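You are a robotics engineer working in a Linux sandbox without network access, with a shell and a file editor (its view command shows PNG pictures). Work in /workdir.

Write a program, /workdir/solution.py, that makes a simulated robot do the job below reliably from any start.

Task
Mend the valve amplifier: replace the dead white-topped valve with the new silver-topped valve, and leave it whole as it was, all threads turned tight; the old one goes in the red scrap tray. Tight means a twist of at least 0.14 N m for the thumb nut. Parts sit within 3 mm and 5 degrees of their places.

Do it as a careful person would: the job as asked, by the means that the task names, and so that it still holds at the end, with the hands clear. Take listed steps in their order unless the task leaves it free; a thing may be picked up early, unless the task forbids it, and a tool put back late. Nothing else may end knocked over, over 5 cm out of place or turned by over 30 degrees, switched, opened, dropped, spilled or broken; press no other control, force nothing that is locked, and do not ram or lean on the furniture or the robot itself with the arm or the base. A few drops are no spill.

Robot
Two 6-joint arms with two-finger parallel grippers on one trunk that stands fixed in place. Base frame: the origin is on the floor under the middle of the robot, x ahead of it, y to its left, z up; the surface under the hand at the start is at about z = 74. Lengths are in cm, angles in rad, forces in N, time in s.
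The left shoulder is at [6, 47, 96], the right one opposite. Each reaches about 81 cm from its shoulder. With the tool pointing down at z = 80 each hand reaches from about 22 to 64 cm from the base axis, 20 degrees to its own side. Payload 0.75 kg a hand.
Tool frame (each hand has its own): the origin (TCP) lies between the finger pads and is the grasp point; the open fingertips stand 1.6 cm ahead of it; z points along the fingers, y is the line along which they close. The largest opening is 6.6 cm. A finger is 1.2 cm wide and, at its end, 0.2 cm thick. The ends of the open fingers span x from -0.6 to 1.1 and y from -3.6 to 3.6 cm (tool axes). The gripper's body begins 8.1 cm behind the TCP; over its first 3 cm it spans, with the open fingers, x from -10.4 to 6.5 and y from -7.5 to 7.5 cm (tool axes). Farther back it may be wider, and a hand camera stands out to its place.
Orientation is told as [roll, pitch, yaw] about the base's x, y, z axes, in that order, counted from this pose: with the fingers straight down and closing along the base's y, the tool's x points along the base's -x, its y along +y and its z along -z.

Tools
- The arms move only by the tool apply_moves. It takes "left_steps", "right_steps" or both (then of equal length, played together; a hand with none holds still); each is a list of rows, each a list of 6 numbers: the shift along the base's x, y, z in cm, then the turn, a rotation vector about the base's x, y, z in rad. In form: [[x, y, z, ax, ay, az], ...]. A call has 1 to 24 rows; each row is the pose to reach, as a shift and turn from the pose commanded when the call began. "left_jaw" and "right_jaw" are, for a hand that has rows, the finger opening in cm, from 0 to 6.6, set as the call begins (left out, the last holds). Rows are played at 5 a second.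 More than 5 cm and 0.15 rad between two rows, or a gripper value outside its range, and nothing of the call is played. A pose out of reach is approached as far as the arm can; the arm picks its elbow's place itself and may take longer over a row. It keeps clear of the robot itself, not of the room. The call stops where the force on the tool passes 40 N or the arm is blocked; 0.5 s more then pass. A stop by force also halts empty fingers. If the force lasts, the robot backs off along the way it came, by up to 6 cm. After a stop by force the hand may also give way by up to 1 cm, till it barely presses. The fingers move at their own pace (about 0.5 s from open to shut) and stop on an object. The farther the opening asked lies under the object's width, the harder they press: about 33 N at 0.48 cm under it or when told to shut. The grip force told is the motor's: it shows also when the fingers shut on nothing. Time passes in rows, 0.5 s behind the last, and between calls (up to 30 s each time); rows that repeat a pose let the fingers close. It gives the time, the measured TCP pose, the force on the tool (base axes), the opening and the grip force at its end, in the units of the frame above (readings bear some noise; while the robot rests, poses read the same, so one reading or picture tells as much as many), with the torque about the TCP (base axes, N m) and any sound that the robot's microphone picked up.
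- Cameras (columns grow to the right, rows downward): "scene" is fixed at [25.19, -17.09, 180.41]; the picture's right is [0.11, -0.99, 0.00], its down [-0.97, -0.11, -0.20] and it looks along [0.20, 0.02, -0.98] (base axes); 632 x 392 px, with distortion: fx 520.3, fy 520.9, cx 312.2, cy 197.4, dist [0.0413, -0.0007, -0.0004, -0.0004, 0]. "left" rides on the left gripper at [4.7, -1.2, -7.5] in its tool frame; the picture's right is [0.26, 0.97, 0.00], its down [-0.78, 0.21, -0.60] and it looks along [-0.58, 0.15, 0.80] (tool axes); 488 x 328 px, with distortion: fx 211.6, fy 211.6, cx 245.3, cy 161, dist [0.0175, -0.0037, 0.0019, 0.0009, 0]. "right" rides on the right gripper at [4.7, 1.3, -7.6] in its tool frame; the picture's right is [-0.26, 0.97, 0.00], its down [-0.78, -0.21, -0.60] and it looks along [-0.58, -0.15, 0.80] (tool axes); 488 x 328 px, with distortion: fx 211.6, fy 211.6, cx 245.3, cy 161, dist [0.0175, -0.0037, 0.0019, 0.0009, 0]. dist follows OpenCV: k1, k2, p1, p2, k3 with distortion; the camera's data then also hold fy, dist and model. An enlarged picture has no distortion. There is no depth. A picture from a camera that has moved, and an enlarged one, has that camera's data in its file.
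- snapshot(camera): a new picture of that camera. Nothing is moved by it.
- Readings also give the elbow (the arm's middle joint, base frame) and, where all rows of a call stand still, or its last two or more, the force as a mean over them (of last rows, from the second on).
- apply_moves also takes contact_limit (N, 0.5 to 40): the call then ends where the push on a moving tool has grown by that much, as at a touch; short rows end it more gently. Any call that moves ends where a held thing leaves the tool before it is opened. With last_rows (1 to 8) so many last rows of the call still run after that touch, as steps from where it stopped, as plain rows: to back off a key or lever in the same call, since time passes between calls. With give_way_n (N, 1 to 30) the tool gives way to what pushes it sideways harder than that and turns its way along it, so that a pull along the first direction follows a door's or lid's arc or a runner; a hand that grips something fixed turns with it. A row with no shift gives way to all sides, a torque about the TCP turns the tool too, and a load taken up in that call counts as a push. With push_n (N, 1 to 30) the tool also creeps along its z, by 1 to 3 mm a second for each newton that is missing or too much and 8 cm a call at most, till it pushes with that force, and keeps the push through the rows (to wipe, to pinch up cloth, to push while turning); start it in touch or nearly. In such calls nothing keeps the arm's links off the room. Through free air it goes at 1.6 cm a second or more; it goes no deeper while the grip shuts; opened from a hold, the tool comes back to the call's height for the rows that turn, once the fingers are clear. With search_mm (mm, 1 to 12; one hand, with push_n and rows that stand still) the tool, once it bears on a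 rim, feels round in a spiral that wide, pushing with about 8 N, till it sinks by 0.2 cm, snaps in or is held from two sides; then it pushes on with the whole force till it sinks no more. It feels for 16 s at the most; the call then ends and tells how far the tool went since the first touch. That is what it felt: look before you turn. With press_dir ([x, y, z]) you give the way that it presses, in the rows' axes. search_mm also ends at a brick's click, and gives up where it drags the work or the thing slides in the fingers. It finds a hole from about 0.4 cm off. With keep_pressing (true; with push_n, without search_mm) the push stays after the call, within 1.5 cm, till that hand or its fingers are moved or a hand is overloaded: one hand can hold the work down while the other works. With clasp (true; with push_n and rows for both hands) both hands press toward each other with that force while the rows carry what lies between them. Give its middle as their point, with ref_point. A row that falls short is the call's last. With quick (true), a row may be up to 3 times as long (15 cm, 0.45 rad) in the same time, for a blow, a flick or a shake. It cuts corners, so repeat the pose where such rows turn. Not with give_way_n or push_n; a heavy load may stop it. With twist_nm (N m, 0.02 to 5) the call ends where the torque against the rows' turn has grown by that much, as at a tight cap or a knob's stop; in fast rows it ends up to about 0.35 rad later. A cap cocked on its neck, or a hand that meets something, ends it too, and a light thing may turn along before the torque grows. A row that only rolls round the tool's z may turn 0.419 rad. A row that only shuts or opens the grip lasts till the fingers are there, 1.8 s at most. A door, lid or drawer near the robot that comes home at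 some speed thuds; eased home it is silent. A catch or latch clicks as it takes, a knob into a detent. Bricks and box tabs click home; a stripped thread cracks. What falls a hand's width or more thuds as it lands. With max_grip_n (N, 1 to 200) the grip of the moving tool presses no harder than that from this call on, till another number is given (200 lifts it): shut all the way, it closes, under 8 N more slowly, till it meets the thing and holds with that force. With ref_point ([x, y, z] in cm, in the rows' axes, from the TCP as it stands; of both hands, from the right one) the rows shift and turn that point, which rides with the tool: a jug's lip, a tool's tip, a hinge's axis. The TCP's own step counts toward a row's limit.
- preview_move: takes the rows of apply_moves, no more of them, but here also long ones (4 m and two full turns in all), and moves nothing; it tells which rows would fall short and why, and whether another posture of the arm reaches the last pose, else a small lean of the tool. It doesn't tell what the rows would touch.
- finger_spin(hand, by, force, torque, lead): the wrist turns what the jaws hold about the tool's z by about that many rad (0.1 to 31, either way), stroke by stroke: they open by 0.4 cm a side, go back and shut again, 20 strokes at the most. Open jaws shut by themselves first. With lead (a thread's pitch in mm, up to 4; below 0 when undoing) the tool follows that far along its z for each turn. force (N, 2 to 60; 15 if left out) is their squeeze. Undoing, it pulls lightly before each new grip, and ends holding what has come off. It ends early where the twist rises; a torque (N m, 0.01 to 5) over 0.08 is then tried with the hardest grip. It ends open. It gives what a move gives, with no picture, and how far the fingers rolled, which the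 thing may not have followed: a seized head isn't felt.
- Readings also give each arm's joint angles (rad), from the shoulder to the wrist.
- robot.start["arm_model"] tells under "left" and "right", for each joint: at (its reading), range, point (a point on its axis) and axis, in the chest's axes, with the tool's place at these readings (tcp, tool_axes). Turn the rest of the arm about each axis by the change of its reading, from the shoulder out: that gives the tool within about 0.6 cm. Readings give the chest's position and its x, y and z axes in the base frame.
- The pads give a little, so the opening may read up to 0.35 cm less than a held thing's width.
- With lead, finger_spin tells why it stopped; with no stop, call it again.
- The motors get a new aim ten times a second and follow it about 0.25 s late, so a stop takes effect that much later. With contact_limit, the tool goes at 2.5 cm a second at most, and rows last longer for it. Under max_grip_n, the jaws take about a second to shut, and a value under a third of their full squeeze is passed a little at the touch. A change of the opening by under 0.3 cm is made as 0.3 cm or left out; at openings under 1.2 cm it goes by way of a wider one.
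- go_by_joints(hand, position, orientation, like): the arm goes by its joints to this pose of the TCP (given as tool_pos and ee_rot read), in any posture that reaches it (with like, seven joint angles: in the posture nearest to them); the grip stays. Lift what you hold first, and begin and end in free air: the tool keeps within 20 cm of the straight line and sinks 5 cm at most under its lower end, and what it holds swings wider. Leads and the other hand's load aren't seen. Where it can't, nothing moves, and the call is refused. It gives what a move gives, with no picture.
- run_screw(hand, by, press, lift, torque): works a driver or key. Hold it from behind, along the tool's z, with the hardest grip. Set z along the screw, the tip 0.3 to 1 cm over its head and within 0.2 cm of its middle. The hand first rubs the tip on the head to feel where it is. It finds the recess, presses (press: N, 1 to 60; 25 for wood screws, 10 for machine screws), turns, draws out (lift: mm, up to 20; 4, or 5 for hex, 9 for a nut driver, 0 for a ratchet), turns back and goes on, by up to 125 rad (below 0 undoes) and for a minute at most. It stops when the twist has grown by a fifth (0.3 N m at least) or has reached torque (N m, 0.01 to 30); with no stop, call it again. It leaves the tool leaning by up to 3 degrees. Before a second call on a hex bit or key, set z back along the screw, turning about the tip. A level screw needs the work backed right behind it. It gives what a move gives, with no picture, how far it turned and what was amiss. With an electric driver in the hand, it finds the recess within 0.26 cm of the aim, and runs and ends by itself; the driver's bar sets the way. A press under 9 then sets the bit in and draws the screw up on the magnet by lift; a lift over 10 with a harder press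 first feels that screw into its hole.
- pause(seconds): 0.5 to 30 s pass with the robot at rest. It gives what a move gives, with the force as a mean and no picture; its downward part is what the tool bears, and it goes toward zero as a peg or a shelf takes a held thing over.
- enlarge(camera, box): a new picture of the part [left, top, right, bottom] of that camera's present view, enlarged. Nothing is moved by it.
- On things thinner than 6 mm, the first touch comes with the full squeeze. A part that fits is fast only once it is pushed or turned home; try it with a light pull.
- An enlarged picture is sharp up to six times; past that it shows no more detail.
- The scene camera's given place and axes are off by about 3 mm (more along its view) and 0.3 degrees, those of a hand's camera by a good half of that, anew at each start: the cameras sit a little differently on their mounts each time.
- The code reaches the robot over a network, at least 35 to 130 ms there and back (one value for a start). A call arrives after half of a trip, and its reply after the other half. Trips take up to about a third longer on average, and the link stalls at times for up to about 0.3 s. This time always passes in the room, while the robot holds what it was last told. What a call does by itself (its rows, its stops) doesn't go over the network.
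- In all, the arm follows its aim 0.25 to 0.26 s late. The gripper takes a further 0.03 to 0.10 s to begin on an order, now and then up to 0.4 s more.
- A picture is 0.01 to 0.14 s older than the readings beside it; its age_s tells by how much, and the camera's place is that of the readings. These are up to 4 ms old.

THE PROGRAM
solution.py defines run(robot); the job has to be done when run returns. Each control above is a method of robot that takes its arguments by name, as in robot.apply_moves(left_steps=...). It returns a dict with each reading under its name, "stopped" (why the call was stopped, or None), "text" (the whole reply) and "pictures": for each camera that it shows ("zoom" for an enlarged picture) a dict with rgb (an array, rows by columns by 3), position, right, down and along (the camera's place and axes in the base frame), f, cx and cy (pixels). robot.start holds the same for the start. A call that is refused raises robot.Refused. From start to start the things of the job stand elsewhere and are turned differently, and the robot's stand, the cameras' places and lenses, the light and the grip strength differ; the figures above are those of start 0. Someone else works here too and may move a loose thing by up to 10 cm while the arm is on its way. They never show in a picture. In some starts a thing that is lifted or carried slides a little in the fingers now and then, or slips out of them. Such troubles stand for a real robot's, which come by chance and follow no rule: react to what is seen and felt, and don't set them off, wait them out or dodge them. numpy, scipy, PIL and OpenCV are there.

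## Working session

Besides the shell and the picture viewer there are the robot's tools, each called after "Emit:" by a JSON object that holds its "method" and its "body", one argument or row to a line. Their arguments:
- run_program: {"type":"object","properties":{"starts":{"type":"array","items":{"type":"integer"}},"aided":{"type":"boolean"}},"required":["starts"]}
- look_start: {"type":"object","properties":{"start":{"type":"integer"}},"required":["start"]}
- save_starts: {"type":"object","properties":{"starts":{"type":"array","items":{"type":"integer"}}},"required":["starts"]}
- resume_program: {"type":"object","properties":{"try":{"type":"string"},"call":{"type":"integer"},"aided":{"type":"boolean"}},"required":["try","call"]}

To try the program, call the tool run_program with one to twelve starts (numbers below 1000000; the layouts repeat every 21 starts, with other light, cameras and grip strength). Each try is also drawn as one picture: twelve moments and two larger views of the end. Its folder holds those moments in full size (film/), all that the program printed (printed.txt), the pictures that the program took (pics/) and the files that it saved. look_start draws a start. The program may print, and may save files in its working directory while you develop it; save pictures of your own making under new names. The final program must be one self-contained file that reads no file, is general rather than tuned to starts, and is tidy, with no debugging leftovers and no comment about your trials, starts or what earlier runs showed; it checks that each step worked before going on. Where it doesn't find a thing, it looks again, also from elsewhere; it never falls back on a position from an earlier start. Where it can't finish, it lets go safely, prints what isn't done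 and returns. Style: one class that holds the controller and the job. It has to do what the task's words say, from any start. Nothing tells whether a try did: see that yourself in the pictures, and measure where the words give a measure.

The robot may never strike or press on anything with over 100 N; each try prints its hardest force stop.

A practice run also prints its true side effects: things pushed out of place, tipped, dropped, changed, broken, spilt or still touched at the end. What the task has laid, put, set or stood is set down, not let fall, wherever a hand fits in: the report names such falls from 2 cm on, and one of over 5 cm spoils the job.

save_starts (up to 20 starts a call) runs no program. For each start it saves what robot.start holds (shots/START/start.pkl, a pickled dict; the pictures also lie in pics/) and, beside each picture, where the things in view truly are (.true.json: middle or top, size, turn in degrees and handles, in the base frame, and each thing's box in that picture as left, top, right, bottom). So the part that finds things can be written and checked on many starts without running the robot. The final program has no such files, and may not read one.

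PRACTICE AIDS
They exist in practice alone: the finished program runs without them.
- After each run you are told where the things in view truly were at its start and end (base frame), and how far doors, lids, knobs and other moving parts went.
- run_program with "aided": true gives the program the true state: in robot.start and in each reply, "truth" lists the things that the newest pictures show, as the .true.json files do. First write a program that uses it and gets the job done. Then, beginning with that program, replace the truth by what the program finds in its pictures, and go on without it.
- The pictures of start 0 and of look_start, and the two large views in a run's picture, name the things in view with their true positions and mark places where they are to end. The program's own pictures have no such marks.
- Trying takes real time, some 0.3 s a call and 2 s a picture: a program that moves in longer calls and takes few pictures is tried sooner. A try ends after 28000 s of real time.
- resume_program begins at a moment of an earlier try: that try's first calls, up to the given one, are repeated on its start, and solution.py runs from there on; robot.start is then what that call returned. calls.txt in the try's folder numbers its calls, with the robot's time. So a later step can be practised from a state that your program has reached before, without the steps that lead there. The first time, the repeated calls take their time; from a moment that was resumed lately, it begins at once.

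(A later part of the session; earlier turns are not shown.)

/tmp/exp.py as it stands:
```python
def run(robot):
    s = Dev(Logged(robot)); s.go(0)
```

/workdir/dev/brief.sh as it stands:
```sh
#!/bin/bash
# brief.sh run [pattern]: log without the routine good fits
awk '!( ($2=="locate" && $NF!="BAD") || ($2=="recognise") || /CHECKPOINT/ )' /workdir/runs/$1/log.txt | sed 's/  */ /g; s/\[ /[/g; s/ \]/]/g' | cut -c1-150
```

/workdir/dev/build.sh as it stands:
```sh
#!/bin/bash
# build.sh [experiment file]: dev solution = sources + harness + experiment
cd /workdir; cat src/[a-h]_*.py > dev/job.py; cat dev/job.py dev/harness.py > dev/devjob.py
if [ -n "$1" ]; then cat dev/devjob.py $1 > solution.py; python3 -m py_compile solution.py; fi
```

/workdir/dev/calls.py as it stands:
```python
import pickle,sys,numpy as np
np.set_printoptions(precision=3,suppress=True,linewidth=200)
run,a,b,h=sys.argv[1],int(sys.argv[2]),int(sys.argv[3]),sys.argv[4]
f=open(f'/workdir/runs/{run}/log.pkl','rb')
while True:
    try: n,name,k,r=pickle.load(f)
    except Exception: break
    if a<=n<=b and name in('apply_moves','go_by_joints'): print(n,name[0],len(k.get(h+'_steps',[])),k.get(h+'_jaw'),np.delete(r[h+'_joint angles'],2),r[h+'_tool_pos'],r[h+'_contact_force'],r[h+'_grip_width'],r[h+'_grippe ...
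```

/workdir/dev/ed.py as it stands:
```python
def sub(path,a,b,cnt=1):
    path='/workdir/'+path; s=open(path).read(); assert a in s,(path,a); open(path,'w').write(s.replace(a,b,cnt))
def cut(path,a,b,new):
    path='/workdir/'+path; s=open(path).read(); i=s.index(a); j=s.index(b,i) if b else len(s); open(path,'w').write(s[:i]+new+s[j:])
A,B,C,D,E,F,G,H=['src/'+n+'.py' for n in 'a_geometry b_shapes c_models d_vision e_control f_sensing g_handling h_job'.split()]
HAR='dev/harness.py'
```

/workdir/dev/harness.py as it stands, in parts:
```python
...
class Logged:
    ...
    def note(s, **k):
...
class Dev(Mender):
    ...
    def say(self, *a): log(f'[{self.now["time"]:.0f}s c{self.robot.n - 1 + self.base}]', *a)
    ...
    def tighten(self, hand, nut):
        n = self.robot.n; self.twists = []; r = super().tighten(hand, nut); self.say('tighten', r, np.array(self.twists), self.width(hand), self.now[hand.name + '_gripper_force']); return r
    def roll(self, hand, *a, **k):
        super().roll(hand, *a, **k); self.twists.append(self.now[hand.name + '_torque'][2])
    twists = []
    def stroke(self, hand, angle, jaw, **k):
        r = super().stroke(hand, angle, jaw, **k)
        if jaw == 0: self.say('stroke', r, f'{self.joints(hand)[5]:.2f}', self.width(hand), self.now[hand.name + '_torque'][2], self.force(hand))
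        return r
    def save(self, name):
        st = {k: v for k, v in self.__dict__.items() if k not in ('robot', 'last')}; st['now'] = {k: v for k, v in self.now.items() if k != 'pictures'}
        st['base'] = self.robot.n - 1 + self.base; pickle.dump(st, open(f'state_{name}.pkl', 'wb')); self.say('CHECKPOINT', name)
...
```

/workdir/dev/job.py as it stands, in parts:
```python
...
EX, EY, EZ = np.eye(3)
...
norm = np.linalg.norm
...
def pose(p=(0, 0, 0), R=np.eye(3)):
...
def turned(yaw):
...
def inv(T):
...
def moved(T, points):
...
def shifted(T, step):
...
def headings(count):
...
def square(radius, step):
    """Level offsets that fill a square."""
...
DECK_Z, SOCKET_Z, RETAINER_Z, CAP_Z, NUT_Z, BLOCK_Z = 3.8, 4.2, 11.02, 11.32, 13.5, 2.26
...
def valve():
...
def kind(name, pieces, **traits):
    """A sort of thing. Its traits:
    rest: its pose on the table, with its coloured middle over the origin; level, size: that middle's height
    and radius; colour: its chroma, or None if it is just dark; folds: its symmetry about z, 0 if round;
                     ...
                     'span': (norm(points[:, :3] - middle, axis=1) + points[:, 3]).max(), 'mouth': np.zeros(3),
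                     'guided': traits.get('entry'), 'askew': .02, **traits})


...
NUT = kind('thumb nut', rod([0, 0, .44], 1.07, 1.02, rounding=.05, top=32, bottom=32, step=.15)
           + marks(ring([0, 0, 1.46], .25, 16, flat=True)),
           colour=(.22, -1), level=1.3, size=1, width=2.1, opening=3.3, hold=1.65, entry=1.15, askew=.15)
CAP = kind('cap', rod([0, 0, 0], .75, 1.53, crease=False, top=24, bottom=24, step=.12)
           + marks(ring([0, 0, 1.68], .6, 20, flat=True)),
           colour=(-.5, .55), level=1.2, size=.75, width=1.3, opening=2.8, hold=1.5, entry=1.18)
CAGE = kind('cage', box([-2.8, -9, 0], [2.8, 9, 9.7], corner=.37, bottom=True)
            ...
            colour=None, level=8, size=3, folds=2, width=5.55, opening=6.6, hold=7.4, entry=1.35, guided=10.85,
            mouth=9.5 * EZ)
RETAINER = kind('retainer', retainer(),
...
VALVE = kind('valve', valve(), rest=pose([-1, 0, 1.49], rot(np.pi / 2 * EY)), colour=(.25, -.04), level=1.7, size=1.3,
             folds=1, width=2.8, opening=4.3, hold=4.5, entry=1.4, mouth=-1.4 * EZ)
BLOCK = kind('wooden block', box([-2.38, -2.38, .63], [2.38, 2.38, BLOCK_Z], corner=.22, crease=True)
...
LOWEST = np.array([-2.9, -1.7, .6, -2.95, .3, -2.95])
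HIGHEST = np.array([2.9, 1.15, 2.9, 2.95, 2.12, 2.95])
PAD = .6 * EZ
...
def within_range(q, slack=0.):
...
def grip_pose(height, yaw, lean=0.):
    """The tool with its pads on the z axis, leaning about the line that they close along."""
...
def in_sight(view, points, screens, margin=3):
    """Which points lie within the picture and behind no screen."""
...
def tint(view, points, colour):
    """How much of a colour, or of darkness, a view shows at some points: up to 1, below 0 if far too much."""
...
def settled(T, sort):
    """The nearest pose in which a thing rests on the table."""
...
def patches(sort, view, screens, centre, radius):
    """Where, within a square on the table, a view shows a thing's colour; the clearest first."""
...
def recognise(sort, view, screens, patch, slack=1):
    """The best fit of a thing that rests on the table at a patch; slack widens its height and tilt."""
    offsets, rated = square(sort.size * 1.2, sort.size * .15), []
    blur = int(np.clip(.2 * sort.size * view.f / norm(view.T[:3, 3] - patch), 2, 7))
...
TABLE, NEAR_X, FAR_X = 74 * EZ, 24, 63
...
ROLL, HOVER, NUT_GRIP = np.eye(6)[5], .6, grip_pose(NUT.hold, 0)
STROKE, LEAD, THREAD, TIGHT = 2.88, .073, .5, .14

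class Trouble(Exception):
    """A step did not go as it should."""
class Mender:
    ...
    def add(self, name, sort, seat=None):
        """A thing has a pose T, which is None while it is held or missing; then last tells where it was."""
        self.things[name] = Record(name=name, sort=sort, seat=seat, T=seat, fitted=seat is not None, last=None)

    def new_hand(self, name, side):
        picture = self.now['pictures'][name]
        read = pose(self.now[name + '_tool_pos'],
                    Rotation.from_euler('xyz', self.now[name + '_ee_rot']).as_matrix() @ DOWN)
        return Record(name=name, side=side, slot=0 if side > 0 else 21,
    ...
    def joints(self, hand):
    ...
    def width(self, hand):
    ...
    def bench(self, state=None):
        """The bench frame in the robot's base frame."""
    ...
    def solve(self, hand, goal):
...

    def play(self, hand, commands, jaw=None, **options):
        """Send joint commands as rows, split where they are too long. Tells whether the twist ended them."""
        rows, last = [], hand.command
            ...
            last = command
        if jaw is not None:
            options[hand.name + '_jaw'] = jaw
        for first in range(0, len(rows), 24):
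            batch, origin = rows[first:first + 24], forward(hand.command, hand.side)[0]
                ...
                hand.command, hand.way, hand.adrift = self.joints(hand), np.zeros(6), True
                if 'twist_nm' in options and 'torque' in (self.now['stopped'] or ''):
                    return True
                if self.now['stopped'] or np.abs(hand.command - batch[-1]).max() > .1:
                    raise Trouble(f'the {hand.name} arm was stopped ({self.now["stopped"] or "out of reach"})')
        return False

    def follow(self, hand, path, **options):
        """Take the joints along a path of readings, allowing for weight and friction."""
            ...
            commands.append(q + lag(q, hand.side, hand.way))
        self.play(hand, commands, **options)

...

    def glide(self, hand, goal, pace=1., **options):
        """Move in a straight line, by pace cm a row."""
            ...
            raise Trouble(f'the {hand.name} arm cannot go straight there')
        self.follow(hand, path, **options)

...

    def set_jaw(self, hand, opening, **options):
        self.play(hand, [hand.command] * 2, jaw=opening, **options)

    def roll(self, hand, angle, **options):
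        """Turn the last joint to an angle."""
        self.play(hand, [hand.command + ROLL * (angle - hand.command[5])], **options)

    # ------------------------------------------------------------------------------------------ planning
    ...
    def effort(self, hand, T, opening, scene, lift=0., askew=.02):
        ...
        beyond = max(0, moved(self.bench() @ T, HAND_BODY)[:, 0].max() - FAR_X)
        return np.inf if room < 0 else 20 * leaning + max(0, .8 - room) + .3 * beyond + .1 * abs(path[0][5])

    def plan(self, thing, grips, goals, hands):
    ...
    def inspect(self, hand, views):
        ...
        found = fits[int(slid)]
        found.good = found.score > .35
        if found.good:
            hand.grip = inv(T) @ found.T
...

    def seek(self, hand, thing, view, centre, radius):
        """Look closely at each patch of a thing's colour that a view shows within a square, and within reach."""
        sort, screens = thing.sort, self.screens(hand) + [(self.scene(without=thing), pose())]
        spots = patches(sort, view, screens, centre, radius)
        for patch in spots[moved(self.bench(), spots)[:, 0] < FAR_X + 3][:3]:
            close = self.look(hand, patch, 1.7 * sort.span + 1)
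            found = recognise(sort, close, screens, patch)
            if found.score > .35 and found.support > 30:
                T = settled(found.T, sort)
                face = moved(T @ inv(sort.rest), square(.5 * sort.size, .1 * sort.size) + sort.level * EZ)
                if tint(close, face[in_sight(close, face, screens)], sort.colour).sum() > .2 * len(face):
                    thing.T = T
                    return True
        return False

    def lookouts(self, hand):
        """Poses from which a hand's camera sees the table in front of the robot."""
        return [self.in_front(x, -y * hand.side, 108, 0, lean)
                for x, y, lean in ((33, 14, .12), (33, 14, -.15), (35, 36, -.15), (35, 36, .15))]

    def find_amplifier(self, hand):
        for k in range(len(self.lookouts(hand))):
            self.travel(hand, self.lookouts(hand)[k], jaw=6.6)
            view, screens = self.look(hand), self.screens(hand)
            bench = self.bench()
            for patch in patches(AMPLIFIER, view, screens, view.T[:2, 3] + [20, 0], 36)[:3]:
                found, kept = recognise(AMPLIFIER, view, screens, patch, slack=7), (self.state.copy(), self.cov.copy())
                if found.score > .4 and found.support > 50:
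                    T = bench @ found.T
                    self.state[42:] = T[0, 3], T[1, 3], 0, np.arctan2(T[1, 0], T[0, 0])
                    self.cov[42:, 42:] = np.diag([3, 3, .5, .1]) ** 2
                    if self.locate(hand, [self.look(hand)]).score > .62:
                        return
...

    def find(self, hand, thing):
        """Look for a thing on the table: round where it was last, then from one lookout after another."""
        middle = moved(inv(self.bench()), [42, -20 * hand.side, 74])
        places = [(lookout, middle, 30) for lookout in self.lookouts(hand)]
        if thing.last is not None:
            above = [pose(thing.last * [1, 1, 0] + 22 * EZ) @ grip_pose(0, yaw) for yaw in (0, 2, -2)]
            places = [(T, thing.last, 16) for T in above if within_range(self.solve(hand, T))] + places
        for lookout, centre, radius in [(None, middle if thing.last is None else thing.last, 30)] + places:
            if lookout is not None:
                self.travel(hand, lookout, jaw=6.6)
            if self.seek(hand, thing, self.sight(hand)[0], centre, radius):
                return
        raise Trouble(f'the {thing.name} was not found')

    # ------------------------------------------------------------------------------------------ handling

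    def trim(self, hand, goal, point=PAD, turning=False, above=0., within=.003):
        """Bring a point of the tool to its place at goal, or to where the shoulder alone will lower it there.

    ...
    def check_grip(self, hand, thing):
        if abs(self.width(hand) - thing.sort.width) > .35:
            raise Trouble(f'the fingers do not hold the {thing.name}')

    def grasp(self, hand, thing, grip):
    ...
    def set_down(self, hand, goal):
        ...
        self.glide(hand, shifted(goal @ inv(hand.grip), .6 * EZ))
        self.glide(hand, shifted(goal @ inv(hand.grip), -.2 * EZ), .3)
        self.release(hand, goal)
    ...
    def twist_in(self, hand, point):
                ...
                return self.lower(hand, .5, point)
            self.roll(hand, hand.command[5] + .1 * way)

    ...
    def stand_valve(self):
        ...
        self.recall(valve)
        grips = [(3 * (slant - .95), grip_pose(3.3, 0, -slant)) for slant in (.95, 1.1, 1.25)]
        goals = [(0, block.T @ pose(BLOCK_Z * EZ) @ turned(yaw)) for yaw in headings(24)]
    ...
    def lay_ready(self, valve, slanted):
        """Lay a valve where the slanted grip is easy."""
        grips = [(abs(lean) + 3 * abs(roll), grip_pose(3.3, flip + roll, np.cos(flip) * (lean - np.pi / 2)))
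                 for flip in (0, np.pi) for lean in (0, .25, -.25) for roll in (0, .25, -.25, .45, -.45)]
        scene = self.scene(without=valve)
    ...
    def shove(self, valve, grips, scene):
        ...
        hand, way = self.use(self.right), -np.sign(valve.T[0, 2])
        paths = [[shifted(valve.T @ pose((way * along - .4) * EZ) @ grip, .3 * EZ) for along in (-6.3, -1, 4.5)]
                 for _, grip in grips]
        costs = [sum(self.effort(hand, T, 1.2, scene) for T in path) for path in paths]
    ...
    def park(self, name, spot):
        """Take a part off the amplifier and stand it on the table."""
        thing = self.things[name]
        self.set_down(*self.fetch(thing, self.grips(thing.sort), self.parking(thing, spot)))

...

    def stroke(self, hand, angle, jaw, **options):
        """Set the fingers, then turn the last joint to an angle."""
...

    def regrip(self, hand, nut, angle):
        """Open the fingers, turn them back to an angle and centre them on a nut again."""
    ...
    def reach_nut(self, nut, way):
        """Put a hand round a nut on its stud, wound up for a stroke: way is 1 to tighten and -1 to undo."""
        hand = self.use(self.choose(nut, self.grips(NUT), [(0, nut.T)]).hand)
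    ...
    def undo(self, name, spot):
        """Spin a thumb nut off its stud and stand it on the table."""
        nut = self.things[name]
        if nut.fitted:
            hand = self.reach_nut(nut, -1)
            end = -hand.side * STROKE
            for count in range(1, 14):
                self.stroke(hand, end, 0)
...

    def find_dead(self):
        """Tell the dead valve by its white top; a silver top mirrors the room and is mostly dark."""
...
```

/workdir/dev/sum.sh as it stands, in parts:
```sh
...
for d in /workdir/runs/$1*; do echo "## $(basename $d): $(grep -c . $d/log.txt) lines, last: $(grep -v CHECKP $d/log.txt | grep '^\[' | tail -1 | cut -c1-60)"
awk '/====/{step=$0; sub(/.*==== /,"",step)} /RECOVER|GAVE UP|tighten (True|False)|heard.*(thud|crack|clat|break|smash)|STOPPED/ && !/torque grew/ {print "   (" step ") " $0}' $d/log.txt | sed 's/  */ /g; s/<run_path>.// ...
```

View /workdir/runs/030_start43/film.png

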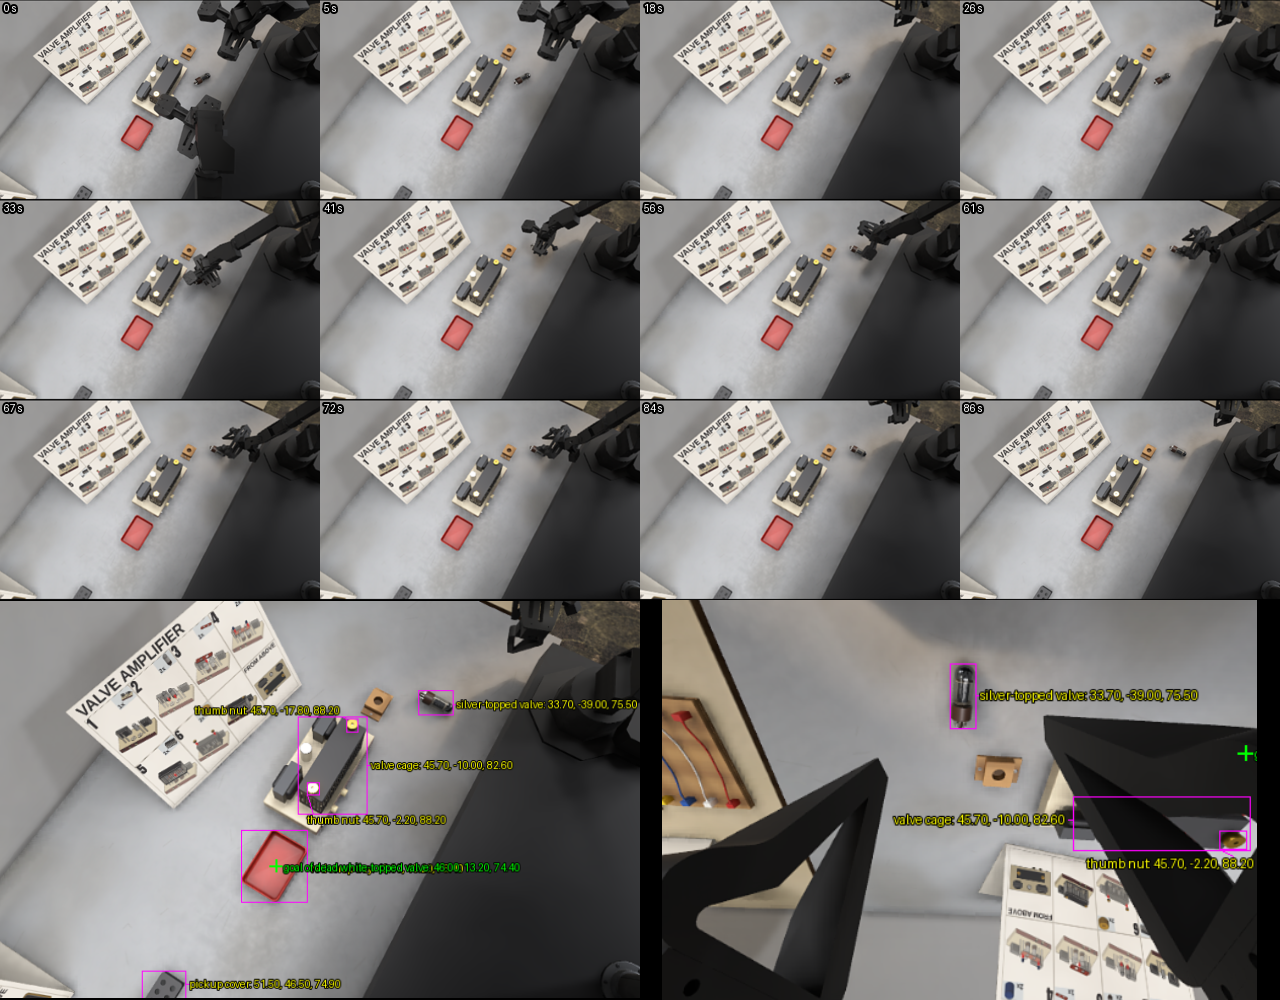

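```bash
cd /workdir; dev/brief.sh 030_start62 | sed -n '/==== 3/,/==== 4/p' | cut -c1-130 | head -44;  cat runs/030_start62/log.txt | sed -n '/==== 14/,$p' | sed 's/  */ /g' | cut -c1-200 | head -24;  python3 dev/calls.py 030_start62 578 603 right
```

```text
[228s c129] ==== 3 undo the left nut
[228s c129] plan left nut 6.92 0.1s left [0.82 0.93 0.62 0.07 1.51 0.07] -> [0. 7.8 13.5] [0.82 0.93 0.62 0.07 1.51 0.07]
 v36 spot left nut 0.54 n66 [0.01 7.81 13.56] by [0.01 0.01 0.06] [0. -0.1 -0.] 
 trim [0.16 -0.07 -0.11] -> [0.08 0.04 0.35] [-2.4 -2.6 -0.1] 8 calls
[259s c146] stroke False 2.87 2.07 0.0 [-3.7 3.3 0.1]
 trim [0.09 -0.19 0.95] -> [0.1 0.09 -0.24] [-2.2 -2.1 0.2] 8 calls
[276s c156] stroke False 2.87 2.09 -0.04 [10.7 -13. 6.]
 trim [-0.01 -0.03 -0.42] -> [-0.09 0.07 -0.08] [-2.5 -2.3 0.1] 2 calls
[287s c160] stroke False 2.87 2.11 -0.01 [7.2 -7.7 3.5]
 trim [-0.07 0.01 -0.05] -> [-0.07 0.01 -0.05] [-2.7 -2.3 0.1] 0 calls
[296s c162] stroke False 2.87 2.07 0.01 [5. -4.8 0.1]
 trim [-0.01 -0.06 0.44] -> [-0.04 0.07 -0.12] [-2.4 -2.3 0.1] 6 calls
[312s c170] stroke False 2.88 2.07 -0.01 [-4.1 3.7 -0.7]
 trim [-0. -0.04 -0.39] -> [0.01 -0.05 0.06] [-3. -2.7 -0.] 2 calls
[322s c174] stroke False 2.87 2.05 -0.06 [14.1 -14.4 6.4]
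 trim [0.03 -0.11 0.29] -> [0.03 -0.11 0.29] [-3.3 -2.9 0.4] 0 calls
[331s c176] stroke False 2.87 2.07 -0.01 [4.4 -3.4 3.5]
 trim [-0. -0.03 0.25] -> [-0. -0.03 0.25] [-3.2 -2.9 0.3] 0 calls
[340s c178] stroke False 2.88 2.11 -0.03 [3. -2.6 1.5]
 trim [-0.07 -0.13 0.05] -> [-0.07 -0.13 0.05] [-3.1 -2.8 0.2] 0 calls
[349s c180] stroke False 2.87 2.09 0.03 [2.5 -1.4 1.2]
[350s c181] grasp left nut 2.09 [-0.3 -0.8 0.6]
 v37 inspect left nut 0.60 n43 [0. 0.01 0.04] [0. 0.4 0.] 
[351s c183] height left nut seen 0.28 joints [-0.02 0.01 0.38] force [17.1 -17.8 -0.6]
 trim [0.09 -0.14 0.47] -> [-0.07 0.1 0.11] [-2.5 -2.4 0.2] 7 calls
 STOPPED: stopped in row 14 (left hand): the held thing left the tool; the commanded pose is now the measured one ['time: 368.6', 
[369s c193] RECOVER <run_path>.Trouble: the left arm was stopped (stopped in row 14 (left hand): the held thing left the tool; the
[372s c196] plan left nut 6.30 0.1s left [0.81 0.92 0.62 0.07 1.52 0.26] -> [0. 7.8 14.] [0.81 0.92 0.62 0.07 1.52 0.26]
 v39 spot left nut 0.46 n70 [0.01 7.77 14.11] by [0.01 -0.03 0.11] [-0. 0.1 0.] 
 trim [-0.01 -0.05 -0.29] -> [-0.02 -0. -0.11] [-0.6 -0.3 0.1] 4 calls
[391s c207] stroke False 2.87 2.07 -0.01 [2.4 -0.8 0.1]
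 trim [0.13 0.05 0.33] -> [-0.03 0. -0.14] [-0.4 -0.2 0.] 6 calls
[406s c215] stroke False 2.87 2.09 -0.17 [13.1 -14.9 4.4]
 trim [-0.03 0. -0.19] -> [-0.03 0. -0.19] [-0.5 -0.2 0.3] 0 calls
[415s c217] stroke False 2.87 2.11 0.04 [-1.5 2. 2.5]
 trim [0.05 0.09 -0.15] -> [0.05 0.09 -0.15] [-0.5 -0.3 0.4] 0 calls
 STOPPED: stopped in row 18 (left hand): the held thing left the tool; the commanded pose is now the measured one ['time: 424.1', 
[424s c219] RECOVER <run_path>.Trouble: the left arm was stopped (stopped in row 18 (left hand): the held thing left the tool; the
[427s c222] plan left nut 4.04 0.1s left [0.82 0.93 0.62 0.07 1.57 0.26] -> [0. 7.8 13.72] [0.82 0.93 0.62 0.07 1.57 0.26]
 v41 spot left nut 0.32 n71 [-0.07 7.81 13.81] by [-0.07 0.01 0.09] [-0.1 0. 0.] 
 trim [0.15 -0.02 0.43] -> [0.01 -0.01 -0.24] [0.1 0.1 -0.2] 2 calls
[447s c231] stroke False 2.85 2.09 -0.2 [14.6 -14.3 3.2]
 trim [0.13 -0.02 -0.06] -> [0.13 -0.02 -0.06] [-0. -0.3 0.3] 0 calls
[456s c233] stroke False 2.87 2.07 -0.02 [4.5 -2.9 8.9]
[934s c572] ==== 14 put the cage back
[934s c572] plan cage 0.47 0.1s right [ 1.05 0.52 1.7 0.21 0.7 -0.76] -> [0. 0. 3.8] [ 0.77 0.78 1.07 0.2 1.11 -0.95]
 v123 locate r 0.80 n403 far 1.9 [0.06 0.02 0.15] [0.5 0.1 0.2] 
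 v124 spot cage 0.88 n101 [-16.83 1.97 0.08] by [0.02 0.04 0.08] [-0. -0. -0.1] 
 trim [ 0.15 -0.01 0.01] -> [-0.04 -0.05 -0.26] [ 0. -0. -0.] 4 calls
[946s c582] grasp cage 5.54 [1.1 2. 3.9]
 STOPPED: stopped in row 5 (right hand): the held thing left the tool; the commanded pose is now the measured one ['time: 950.5', "right joints allow a turn about the tool's z of: [3.665, -2.269]", 's
[950s c585] RECOVER <run_path>.Trouble: the right arm was stopped (stopped in row 5 (right hand): the held thing left the tool; the commanded pose is now the measured one)
 v125 locate r 0.80 n369 far 1.0 [-0.04 -0.05 0.06] [ 0.4 -0.2 0. ] 
 v126 recognise cage 0.40 [-23.8 6.88 -0.01] [0. 0. 1.] n56 0.8s
 v126 tint 0.28 of 121
[953s c589] plan cage 0.44 0.1s right [ 1.25 0.55 1.65 0.1 0.68 -0.42] -> [0. 0. 3.8] [ 0.77 0.79 1.06 0.2 1.12 -0.94]
 v127 locate r 0.90 n128 far 0.9 [0.01 0.11 0.22] [ 0.3 -0. 0. ] 
 v128 spot cage 0.29 n104 [-23.28 6.85 -0. ] by [ 0.52 -0.03 -0. ] [ 0. 0. -0.1] BAD
[956s c592] RECOVER <run_path>.Trouble: the cage is not where it was
 v129 locate r 0.86 n75 far 0.3 [0.07 0.04 0.04] [ 0.1 -0. 0.1] 
 v130 recognise cage 0.35 [-29.48 12.08 0.04] [ 0. -0. 1.] n73 0.7s
 v130 tint 0.51 of 78
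[959s c595] plan cage 0.41 0.1s right [ 1.4 0.64 1.48 0.02 0.74 -0.2 ] -> [0. 0. 3.8] [ 0.77 0.79 1.07 0.2 1.11 -0.94]
 v131 locate r 0.05 n18 far 1.8 [ 0.06 -0.33 -0.19] [-0.5 0.3 -0.5] BAD
 v132 spot cage 0.39 n105 [-29.18 12.06 0. ] by [ 0.28 -0.02 0. ] [-0. 0. 0.4] 
 STOPPED: None ['time: 964.3', "right hand out of reach, approached as far as the arm can: row 1 (row 1: the arm would meet the robot's body; short by 0.4 cm and 0.0 rad)", "right joints allow a turn 
 STOPPED: None ['time: 965.1', "right hand out of reach, approached as far as the arm can: row 1 (row 1: the arm would meet the robot's body; short by 0.5 cm and 0.017 rad)", "right joints allow a tur
 STOPPED: None ['time: 966.1', "right hand out of reach, approached as far as the arm can: row 2 (row 2: the arm would meet the robot's body; short by 0.6 cm and 0.017 rad)", "right joints allow a tur
578 a 1 None [ 1.056  0.525  1.702  0.215  0.693 -0.75 ] [27.54, -3.43, 81.42] [-0.5, -0.6, 2.9] 6.55 0.1 -0.01 
579 a 1 None [ 1.056  0.525  1.702  0.197  0.691 -0.752] [27.74, -3.54, 81.38] [-0.5, -0.5, 3.0] 6.55 0.0 0.02 
580 a 1 None [ 1.056  0.527  1.702  0.197  0.686 -0.747] [27.77, -3.47, 81.29] [1.3, 2.1, 3.0] 6.55 0.0 0.11 
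581 a 1 None [ 1.056  0.527  1.703  0.204  0.686 -0.745] [27.67, -3.44, 81.28] [-0.3, -0.2, 1.8] 6.55 0.0 0.05 
582 a 2 0 [ 1.056  0.529  1.703  0.211  0.688 -0.754] [27.61, -3.45, 81.26] [1.1, 2.0, 3.9] 5.54 32.7 0.05 
583 a 5 None [ 1.056  0.496  1.698  0.199  0.73  -0.744] [27.53, -3.62, 82.76] [0.2, 2.0, -9.6] 5.54 32.7 -0.07 
584 a 2 None [ 1.056  0.471  1.695  0.195  0.763 -0.74 ] [27.37, -3.75, 83.92] [0.1, 1.0, -10.1] 5.54 33.4 -0.06 
585 a 12 None [ 1.056  0.33   1.566  0.145  1.023 -0.667] [27.61, -3.79, 93.56] [-3.0, -5.3, -2.1] 0.0 26.0 0.01 
586 a 2 1.2 [ 1.056  0.33   1.566  0.147  1.025 -0.668] [27.58, -3.79, 93.56] [3.2, 3.4, 1.6] 1.21 0.1 0.04 
587 g 0 None [ 1.056  0.33   1.566  0.147  1.028 -0.668] [27.54, -3.85, 93.54] [-2.2, -2.3, -2.6] 1.21 0.0 -0.03 
590 a 4 6.6 [ 1.255  0.466  1.593  0.073  0.82  -0.387] [20.71, 1.32, 86.8] [1.0, 1.7, 3.5] 6.61 0.1 -0.03 
593 a 3 None [ 1.255  0.424  1.553  0.072  0.906 -0.382] [20.64, 1.3, 89.72] [0.3, 0.2, -6.1] 6.61 0.0 -0.04 
596 a 3 6.6 [ 1.403  0.56   1.436  0.017  0.869 -0.194] [14.7, 6.04, 86.62] [-1.7, -11.2, 1.5] 6.61 0.0 -0.05 
599 a 1 None [ 1.398  0.578  1.44   0.016  0.841 -0.199] [15.07, 6.24, 85.75] [0.0, 1.8, 3.8] 6.61 0.1 -0.02 
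600 a 6 None [ 1.396  0.583  1.442  0.016  0.833 -0.201] [15.1, 6.26, 85.42] [-0.2, 1.7, 4.3] 6.61 0.0 0.02 
601 a 4 None [ 1.396  0.585  1.442  0.016  0.833 -0.201] [15.08, 6.24, 85.3] [0.5, 0.3, 3.4] 6.61 0.1 0.0 
602 a 9 None [ 1.396  0.586  1.443  0.016  0.833 -0.201] [15.08, 6.23, 85.28] [0.0, -0.1, 3.8] 6.61 0.0 -0.01 
603 g 0 None [ 1.396  0.586  1.442  0.014  0.836 -0.201] [15.1, 6.19, 85.26] [-0.3, -0.8, -2.2] 6.61 0.1 -0.01 
```

```bash
cd /workdir; dev/brief.sh 030_start42 | grep -v "trim\|stroke\|inspect" | sed -n '/==== 4/,/==== 15/p' | cut -c1-135; grep -h "spot\|inspect" runs/030_start{42,54,62}/log.txt | awk '{k=$2" "$3; if($4!~/^[0-9]/){k=$2" "$4; v=$5} else v=$4; a[k]=a[k]" "v} END{for(k in a) print k": "a[k]}' | sort | sed 's/0\././g' | cut -c1-220
```

```text
[349s c176] ==== 4 lift the cage off
[349s c176] plan cage 0.14 0.1s right [0.68 0.68 1.24 -0.01 1.27 -0.87] -> [-17. 2. 0.] [0.98 0.44 1.81 -0.01 0.93 -0.57]
 v45 spot cage 0.77 n118 [0. 0.02 3.8] by [0. 0.02 0.] [-0.1 0. 0.] 
[363s c186] grasp cage 5.55 [1.4 0.1 7.4]
[374s c192] release cage off [-0.18 -0.02 0.06] force [-1.2 -2.1 12.8]
 v48 spot cage 0.80 n122 [-17.12 1.91 -0.] by [-0.12 -0.09 -0.] [0. 0. 0.] 
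[377s c196] ==== 5 pull the right cap
[377s c196] plan right cap 0.58 0.3s right [0.59 0.54 1.42 -0.02 1.23 -0.95] -> [-17. -18. 0.] [0.55 0.29 2.4 -0.02 0.5 -0.2]
 v50 spot right cap 0.53 n50 [-0. -5.6 11.32] by [-0. -0. 0.] [0. 0.1 -0.] 
[385s c202] grasp right cap 1.37 [1.4 1.7 6.1]
 heard: pop call 203
[395s c208] release right cap off [-0.12 -0.07 -0.07] force [-1.6 -1.4 15.7]
 v53 spot right cap 0.51 n61 [-16.99 -18.01 -0.06] by [0.01 -0.01 -0.06] [0.1 -0.1 0.] 
[398s c212] ==== 6 pull the left cap
[398s c212] plan left cap 0.58 0.3s right [0.76 0.8 0.95 -0.02 1.43 -0.79] -> [-17. -23. 0.] [0.38 0.25 2.49 -0.02 0.44 -0.38]
 v55 spot left cap 0.60 n52 [-0. 5.59 11.33] by [-0. -0.01 0.01] [-0. 0.1 -0.] 
[412s c224] grasp left cap 1.37 [-3.1 -3.8 3.2]
 heard: pop call 225
 v56 locate r 0.00 n0 far 0.0 [0. 0. 0.] [0. 0. 0.] BAD
[424s c231] release left cap off [-0.04 -0.04 -0.19] force [1.9 0.8 4.5]
 v58 spot left cap 0.54 n60 [-17.06 -22.96 -0.06] by [-0.06 0.04 -0.06] [0.1 -0.1 0.] 
[426s c235] ==== 7 lift the retainer off
[426s c235] plan retainer 0.82 0.1s right [0.68 0.66 1.23 -0.02 1.29 -0.87] -> [-12. -33. 0.] [-0.03 0.33 2.37 -0.02 0.49 -1.57]
 v60 spot retainer 0.76 n167 [-0.01 -0.01 11.01] by [-0.01 -0.01 -0.01] [-0. 0. 0.1] 
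[436s c241] grasp retainer 3.51 [3.3 1.4 6.4]
 v61 locate r 0.67 n7 far 0.9 [-0.23 0.01 -0.06] [-0.1 0.4 0.4] BAD
[446s c247] release retainer off [-0. -0. 0.16] force [-3.5 -2. 25.7]
 v62 locate r 0.68 n7 far 0.9 [-0.22 0. -0.06] [-0.1 0.4 0.4] BAD
 v63 spot retainer 0.61 n172 [-12.05 -33. -0.04] by [-0.05 -0. -0.04] [0.1 0.1 -0.2] 
[449s c251] ==== 8 find the dead valve
[454s c253] ==== 9 put the dead valve in the tray
[454s c253] plan right valve 0.12 0.2s right [0.65 0.66 1.36 -0.03 1.17 -0.9] -> [-12.07 17.78 19.47] [0.74 0.55 2.02 2.21 1.22 -0.3]
 v66 spot right valve 0.53 n70 [-0.02 -2.25 4.19] by [-0.02 0.15 -0.01] [0.2 0. -0.] 
[465s c264] grasp right valve 2.7 [9.5 5.5 8.7]
 heard: pop call 265
 v69 spot right valve 0.69 n90 [-12.28 17.29 18.77] by [-0.18 0.03 0.03] [-0.4 0. -0.2] 
[486s c276] grasp right valve 2.77 [2. -2.4 3.8]
 v70 spot tray 0.79 n59 [0.33 23.35 -0.03] by [0.14 -0. -0.03] [-0. 0. 0.4] 
[495s c281] plan right valve 0.48 0.0s left -> [0.31 26.2 1.89] [0.7 0.83 1.31 0.19 0.86 -0.97]
[500s c285] release right valve off [0.15 -0.04 -0.15] force [1.1 -1.2 6.5]
 v73 spot right valve 0.70 n108 [0.41 26.05 1.85] by [0.1 -0.15 -0.04] [0.2 0. 0.3] 
[503s c289] ==== 10 plug the new valve in
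[503s c289] plan new valve 0.09 0.3s right [0.25 0.45 1.82 -0.02 0.92 0.02] -> [0. -2.4 4.2] [0.64 0.66 1.36 -0.02 1.17 -0.9]
 v74 locate r 0.41 n257 far 1.6 [0.03 0.11 -0.06] [-0.2 -0.1 0.6] BAD
 v75 spot new valve 0.54 n84 [-0.2 -22.12 2.33] by [-0.03 -0.07 0.07] [-0. 0.3 -0.] 
[516s c296] grasp new valve 2.66 [-5. -0.7 4.6]
[542s c320] height new valve seen 0.95 joints [0.07 0.01 0.95] force [-6.5 -5. 12.2]
 heard: snap call 323
[546s c324] height new valve seen 0.17 joints [0.03 0.05 0.13] force [2. 0.8 25.3]
[548s c325] release new valve off [0.02 -0.03 0.2] force [-4.6 -4.1 -4.5]
 v83 spot new valve 0.61 n70 [0.07 -2.28 4.14] by [0.07 0.12 -0.06] [0.2 -0. 0.] 
[551s c329] ==== 11 put the retainer back
[551s c329] plan retainer 0.82 0.1s right [-0.03 0.33 2.37 -0.02 0.49 -1.57] -> [0. 0. 11.02] [0.68 0.66 1.23 -0.02 1.29 -0.87]
 v84 locate r 0.68 n7 far 0.6 [-0.15 0.01 -0.04] [-0. 0.2 0.3] BAD
 v85 spot retainer 0.63 n175 [-12.15 -32.96 -0.01] by [-0.1 0.04 -0.01] [0.2 0. 0.] 
[566s c341] grasp retainer 3.51 [-1.3 -4.2 16.7]
[586s c360] height retainer seen 0.92 joints [-0.02 -0.2 0.94] force [1. 0.6 4.6]
[591s c364] height retainer seen 0.03 joints [0.09 -0.12 0.05] force [5.6 4.9 12.4]
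[593s c365] release retainer off [0.02 -0.19 0.28] force [-8.5 -7. -2.2]
 v93 spot retainer 0.73 n174 [-0. 0.04 11.] by [-0. 0.04 -0.02] [-0.2 0. 0.1] 
[596s c369] ==== 12 push the left cap on
[596s c369] plan left cap 0.57 0.8s right [0.39 0.25 2.49 -0.03 0.45 -0.37] -> [0. 5.6 11.32] [0.76 0.81 0.94 -0.03 1.44 -0.77]
 v95 spot left cap 0.54 n59 [-17.12 -23.02 -0.02] by [-0.06 -0.06 -0.02] [0. -0.1 -0.] 
[608s c376] grasp left cap 1.22 [-0.5 1.2 0.9]
[625s c390] height left cap seen 0.75 joints [-0.01 -0. 0.74] force [-2.6 -1.2 5.1]
 heard: snap call 391
[630s c394] height left cap seen -0.04 joints [0.09 -0.03 -0.05] force [5.1 4. 24.2]
[632s c395] release left cap off [0.06 -0.03 -0.05] force [-5.9 -4.6 -2.6]
 v103 spot left cap 0.62 n52 [0.01 5.6 11.33] by [0.01 -0. 0.01] [-0. 0.1 0.] 
[635s c399] ==== 13 push the right cap on
[635s c399] plan right cap 0.58 0.8s right [0.55 0.29 2.41 -0.02 0.49 -0.21] -> [0. -5.6 11.32] [0.59 0.54 1.42 -0.02 1.23 -0.95]
 v105 spot right cap 0.49 n59 [-16.94 -17.98 -0.03] by [0.05 0.02 -0.03] [0. -0.1 -0.] 
[645s c405] grasp right cap 1.22 [3.1 2. 10.9]
[664s c423] height right cap seen 1.01 joints [-0.05 -0.06 0.91] force [-1.9 -1.1 8.]
[670s c430] height right cap seen 0.61 joints [-0.03 -0.03 0.59] force [-1.8 0.2 4.4]
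 heard: snap call 431
[675s c434] height right cap seen 0.02 joints [0.11 0.01 -0.01] force [3.1 1.6 23.]
[677s c435] release right cap off [0.04 0.03 0.01] force [-3.7 -1.1 -2.5]
 v116 spot right cap 0.55 n52 [0. -5.59 11.32] by [0. 0.01 -0.] [-0. 0.1 -0.] 
[679s c439] ==== 14 put the cage back
[679s c439] plan cage 0.14 0.1s right [0.98 0.43 1.83 -0.03 0.93 -0.57] -> [0. 0. 3.8] [0.68 0.68 1.24 -0.03 1.27 -0.87]
 v118 spot cage 0.79 n123 [-17.09 1.97 0.04] by [0.02 0.06 0.04] [0. 0. -0.] 
[688s c445] grasp cage 5.55 [1.2 2.2 6.5]
 v119 locate r 0.00 n0 far 0.0 [0. 0. 0.] [0. 0. 0.] BAD
[709s c465] height cage seen 0.74 joints [0.02 -0.15 0.78] force [3. 2.9 2.4]
[714s c469] height cage seen -0.01 joints [0.04 -0.16 0.04] force [-0.7 -1. 11.1]
[716s c470] release cage off [0.12 -0.11 0.1] force [-3.2 -3.1 -1.5]
 v126 spot cage 0.77 n119 [0. -0.06 3.81] by [0. -0.06 0.01] [-0.1 -0. -0.] 
[718s c474] ==== 15 tighten the right nut
inspect cage:  .87 .89 .86 .80 .81 .86 .91 .85 .88 .87 .76
inspect cap:  .59 .57 .56 .52 .57 .57 .56 .57 .51 .55 .53 .51 .57 .49 .57 .64 .58 .58 .60 .65 .62 .53 .65 .57 .43 .57 .50 .55 .53 .51 .62 .65 .65 .64 .61 .58
inspect nut:  .62 .64 .62 .68 .61 .60 .64 .57 .67 .72 .59 .61 .62 .69 .65 .65 .67 .60 .69 .92 .90
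inspect retainer:  .61 .64 .68 .68 .70 .70 .72 .76 .76 .76 .76 .76 .78 .78 .66 .72 .76 .77 .77
inspect valve:  .57 .63 .67 .68 .51 .77 .68 .64 .63 .60 .57 .61 .57 .69 .67 .73 .65 .90 .60 .60 .73 .68 .70 .71 .59 .69 .69 .70 .59 .74 .64 .62 .68 .63 .70 .69
spot block:  .57 .69 .62
spot cage:  .77 .80 .79 .77 .79 .84 .86 .79 .79 .88 .88 .29 .39 .38 .38
spot cap:  .53 .51 .60 .54 .54 .62 .49 .55 .68 .55 .61 .43 .44 .59 .55 .67 .69 .56 .62 .51 .49 .65 .53 .68
spot nut:  .52 .45 .56 .45 .59 .50 .52 .52 .51 .62 .49 .55 .46 .63 .55 .60 .58 .60 .57 .48 .54 .46 .32 .69
spot retainer:  .76 .61 .63 .73 .81 .70 .72 .79 .76 .69 .67 .80
spot tray:  .79 .67 .33
spot valve:  .39 .41 .46 .64 .53 .69 .70 .54 .61 .60 .58 .66 .70 .62 .54 .59 .66 .74 .52 .56 .61 .70 .62 .63 .67 .56 .65
```

```bash
cd /workdir; python3 - <<'E'
import sys; sys.path.insert(0,'dev')
from ed import *
# play: no wanted stops any more
sub(E,' Tells whether the twist ended them."""','"""')
sub(E,'''                if 'twist_nm' in options and 'torque' in (self.now['stopped'] or ''):
                    return True
''','')
sub(E,'''"out of reach"})')
        return False
''','''"out of reach"})')
''')
sub(E,'''    def set_jaw(self, hand, opening, **options):
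        self.play(hand, [hand.command] * 2, jaw=opening, **options)

    def roll(self, hand, angle, **options):
        """Turn the last joint to an angle."""
        self.play(hand, [hand.command + ROLL * (angle - hand.command[5])], **options)
''','''    def set_jaw(self, hand, opening):
        self.play(hand, [self.eased(hand)] * 2, jaw=opening)

    def roll(self, hand, angle):
        """Turn the last joint by an angle."""
        self.play(hand, [hand.command + ROLL * angle])
''')
sub(E,"def play(self, hand, commands, jaw=None, **options):","def play(self, hand, commands, jaw=None):")
sub(E,'''        if jaw is not None:
            options[hand.name + '_jaw'] = jaw
''','''        options = {} if jaw is None else {hand.name + '_jaw': jaw}
''')
sub(E,"def follow(self, hand, path, **options):","def follow(self, hand, path, jaw=None):")
sub(E,"self.play(hand, commands, **options)","self.play(hand, commands, jaw)")
sub(E,"def glide(self, hand, goal, pace=1., **options):","def glide(self, hand, goal, pace=1.):")
sub(E,"self.follow(hand, path, **options)","self.follow(hand, path)")
sub(E,"STROKE, LEAD, THREAD, TIGHT = 2.88, .073, .5, .14","STROKE, THREAD, LEAD, TIGHT = 2.88, 38., .0127, .14")
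sub(E,'''        """A thing has a pose T, which is None while it is held or missing; then last tells where it was."""
        self.things[name] = Record(name=name, sort=sort, seat=seat, T=seat, fitted=seat is not None, last=None)
''','''        """A thing has a pose T, which is None while it is held or missing; then last tells where it was.

        Of a nut, screwed tells by what angle it is on its thread.
        """
        self.things[name] = Record(name=name, sort=sort, seat=seat, T=seat, fitted=seat is not None, last=None,
                                   screwed=THREAD)
''')
sub(E,'''        return np.inf if room < 0 else 20 * leaning + max(0, .8 - room) + .3 * beyond + .1 * abs(path[0][5])
''','''        cramped = max(0, .8 - room) + 4 * max(0, path[0][2] - 2.3) + .1 * abs(path[0][5])
        return np.inf if room < 0 else 20 * leaning + cramped + .3 * beyond
''')
sub(C,"HIGHEST = np.array([2.9, 1.15, 2.9,","HIGHEST = np.array([2.9, 1.15, 2.6,")
sub(G,"self.roll(hand, hand.command[5] + .1 * way)","self.roll(hand, .1 * way)")
sub(G,"shifted(goal @ inv(hand.grip), -.2 * EZ), .3)","goal @ inv(hand.grip), .3)")
# what counts as a sighting
sub(C,'''    rest: its pose''','''    clear: the share of its outline that shows even in a poor picture;
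    rest: its pose''')
sub(C,"'askew': .02, **traits}","'askew': .02, 'clear': .48, **traits}")
sub(C,"entry=1.15, askew=.15)","entry=1.15, askew=.15,\n           clear=.38)")
sub(C,"hold=1.5, entry=1.18)","hold=1.5, entry=1.18, clear=.38)")
sub(C,"mouth=9.5 * EZ)","mouth=9.5 * EZ, clear=.55)")
sub(C,"mouth=-1.4 * EZ)","mouth=-1.4 * EZ, clear=.35)")
sub(F,"found.good = found.score > .3\n","found.good = found.score > .85 * sort.clear\n")
sub(D,"offsets, rated = square(sort.size * 1.2, sort.size * .15), []","offsets, rated = square(max(1.2 * sort.size, .6 * sort.span), .15 * sort.size), []")
cut(F,'    def seek(','    def lookouts(','''    def seek(self, hand, thing, view, centre, radius):
        """Look closely at the patches of a thing's colour that a view shows within a square, and within reach."""
        sort, screens = thing.sort, self.screens(hand) + [(self.scene(without=thing), pose())]
        spots, best = patches(sort, view, screens, centre, radius), sort.clear
        ahead = moved(self.bench(), spots)[:, 0]
        for patch in spots[(ahead > NEAR_X - 3) & (ahead < FAR_X + 3)][:3]:
            close = self.look(hand, patch, 1.7 * sort.span + 1)
            found = recognise(sort, close, screens, patch)
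            if found.score > best and found.support > 30:
                T = settled(found.T, sort)
                face = moved(T @ inv(sort.rest), square(.5 * sort.size, .1 * sort.size) + sort.level * EZ)
                if tint(close, face[in_sight(close, face, screens)], sort.colour).sum() > .2 * len(face):
                    thing.T, best = T, found.score
            if best > sort.clear + .15:
                break
        return thing.T is not None

    def seek_seated(self, hand, thing):
        """See whether a thing that was lost over a seat has dropped back onto it."""
        sort, block = thing.sort, self.things['block']
        seats = [thing.seat] + [block.T @ pose(BLOCK_Z * EZ)] * (sort is VALVE) if block.T is not None else [thing.seat]
        for seat in seats:
            if seat is not None and thing.last is not None and norm(thing.last[:2] - seat[:2, 3]) < 4:
                thing.T = shifted(seat, .4 * sort.entry * EZ)
                found = self.spot(hand, thing, self.look(hand, moved(seat, sort.middle), sort.span + 2), .15, .5)
                if found.score > sort.clear and found.support > 25:
                    thing.T, thing.fitted = shifted(seat, (found.T - seat)[2, 3] * EZ), seat is thing.seat
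                    return True
                thing.T = None
        return False

''')
cut(F,'    def find(self, hand, thing):',None,'''    def find(self, hand, thing):
        """Look for a thing: round where it was last, then from one lookout after another."""
        middle = moved(inv(self.bench()), [42, -20 * hand.side, 74])
        places = [(lookout, middle, 30) for lookout in self.lookouts(hand)]
        if thing.last is not None:
            x, y, _ = moved(self.bench(), thing.last)
            above = [self.in_front(np.clip(x, 30, 50), y, 98, yaw) for yaw in (0, 2, -2)]
            places = [(T, thing.last, 16) for T in above if within_range(self.solve(hand, T))] + places
        for lookout, centre, radius in [(None, middle if thing.last is None else thing.last, 30)] + places:
            with suppress(Trouble):
                if lookout is not None:
                    self.travel(hand, lookout, jaw=6.6)
                view = self.sight(hand)[0]
                if self.seek_seated(hand, thing) or self.seek(hand, thing, view, centre, radius):
                    return
        raise Trouble(f'the {thing.name} was not found')

''')
sub(G,'''        if abs(self.width(hand) - thing.sort.width) > .35:
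            raise Trouble(f'the fingers do not hold the {thing.name}')
''','''        if abs(self.width(hand) - thing.sort.width) > .4:
            self.lose(thing, thing.T)
''')
sub(H,'''np.cos(flip) * (lean - np.pi / 2)))
''','''np.cos(flip) * (lean - np.pi / 2)) @ pose(-.3 * EZ))
''')
sub(H,"paths = [[shifted(valve.T @ pose((way * along - .4) * EZ) @ grip, .3 * EZ) for along in (-6.3, -1, 4.5)]\n                 for _, grip in grips]",
      "paths = [[valve.T @ pose((way * along - .4) * EZ) @ grip for along in (-6.3, -1, 4.5)] for _, grip in grips]")
sub(H,"grip_pose(3.3, 0, -slant)) for slant","grip_pose(3.3, 0, -slant) @ pose(-.2 * EZ)) for slant")
cut(H,'    def stroke(','    def regrip(','''    def stroke(self, hand, angle, jaw):
        """Set the fingers, then turn the last joint to an angle."""
        rest = self.eased(hand)
        self.play(hand, [rest] * 3 + [rest + ROLL * (angle - rest[5])], jaw)

    def spin(self, hand, nut, way):
        """Give a nut a full stroke: way is 1 to tighten and -1 to undo."""
        self.stroke(hand, way * hand.side * STROKE, 0)
        self.check_grip(hand, nut)
        nut.screwed += 2 * way * STROKE
        nut.T = shifted(nut.seat, LEAD * np.clip(THREAD - nut.screwed, 0, THREAD) * EZ)

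''')
sub(H,"wound up for a stroke: way is 1 to tighten and -1 to undo.","wound up for a stroke.")
cut(H,'''            end = -hand.side * STROKE
            for count''','    def find_dead(','''            for _ in range(12):
                self.spin(hand, nut, -1)
                if nut.screwed < -STROKE and self.comes_off(hand, nut):
                    break
                self.regrip(hand, nut, hand.side * STROKE)
            else:
                raise Trouble(f'the {name} does not come off')
        self.park(name, spot)

    def comes_off(self, hand, nut):
        """Pull lightly at a nut in the fingers, and keep it if it follows."""
        seat = nut.T = self.wound(hand, nut.T, NUT_GRIP, self.joints(hand)[5])
        self.grasp(hand, nut, NUT_GRIP)
        self.lower(hand, -1.3, PAD)
        if self.height_over(hand, seat) > .4:
            nut.fitted = False
            self.rise(hand, 2)
            return True
        self.lower(hand, 1.3, PAD)
        hand.held, nut.T = None, seat
        return False

    def do_up(self, name):
        """Start a thumb nut on its stud and spin it down tight."""
        nut = self.things[name]
        self.recall(nut)
        if nut.fitted:
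            hand = self.reach_nut(nut, 1)
        else:
            hand, _ = self.fetch(nut, self.grips(NUT), [(0, nut.seat @ turned(yaw)) for yaw in headings(8)])
            self.engage(hand, self.wound(hand, nut.seat, inv(hand.grip), -hand.side * STROKE))
            hand.held, nut.fitted, nut.screwed, nut.T = None, True, 0, shifted(nut.seat, LEAD * THREAD * EZ)
        for _ in range(10):
            if max(0, nut.screwed) + 3 * STROKE < THREAD:
                nut.screwed = max(0, nut.screwed)
                self.spin(hand, nut, 1)
            elif self.tighten(hand, nut):
                self.set_jaw(hand, NUT.opening)
                return self.rise(hand, 4)
            self.regrip(hand, nut, -hand.side * STROKE)
        raise Trouble(f'the {name} does not get tight')

    def tighten(self, hand, nut):
        """Turn a nut on in small steps, for a stroke at the most, and tell whether it has got tight.

        The twist as read includes the wrist's friction. Weak fingers may slip before it is well over the least.
        """
        twists = [0] * 7
        self.set_jaw(hand, 0)
        self.check_grip(hand, nut)
        while hand.side * hand.command[5] < STROKE - .25:
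            self.roll(hand, hand.side * (.09 if max(twists[-2:]) > .11 else .25))
            twists.append(-np.dot(self.now[hand.name + '_torque'], (self.bench() @ self.where(hand))[:3, 2]))
            if np.mean(twists[-2:]) > TIGHT + .11 or np.mean(twists[-7:]) > TIGHT + .03:
                return True
        return False

''')
sub(H,'''        nut = self.things[name]
        if nut.fitted:
            hand = self.reach_nut(nut, -1)''','''        nut = self.things[name]
        self.recall(nut)
        if nut.fitted:
            hand = self.reach_nut(nut, -1)''')
sub(H,'''        thing = self.things[name]
        self.set_down(*self.fetch(thing, self.grips''','''        thing = self.things[name]
        self.set_down(*self.fetch(thing, self.grips''')
sub(HAR,"r = super().stroke(hand, angle, jaw, **k)\n        if jaw == 0: self.say('stroke', r, ","r = super().stroke(hand, angle, jaw, **k)\n        if jaw == 0: self.say('stroke', ")
sub(HAR,"    twists = []\n","""    twists = []
    def play(self, hand, commands, jaw=None):
        q0, c0 = self.joints(hand), hand.command
        try: super().play(hand, commands, jaw)
        finally: self.robot.note(play=hand.name, q0=q0, c0=c0, q=self.joints(hand), c=hand.command, way=hand.way.copy(), rows=len(commands), jaw=jaw, held=hand.held and hand.held.name, by=[sys._getframe(i).f_code.co_name for i in (1, 2, 3)], t=self.now['time'])
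    def seek_seated(self, hand, thing):
        r = super().seek_seated(hand, thing)
        if r: self.say('SEATED', thing.name, thing.T[:3, 3])
        return r
""")
sub('dev/sum.sh',"&& !/torque grew/","&& !/left the tool.*time:/")
sub('dev/sum.sh',"s/<run_path>.//","s/<run_path>.//; s/Trouble: //; s/; the commanded pose.*//; s/stopped in row//; s/ arm was stopped//")
E
dev/build.sh /tmp/exp.py
```

```text
(no output)
```

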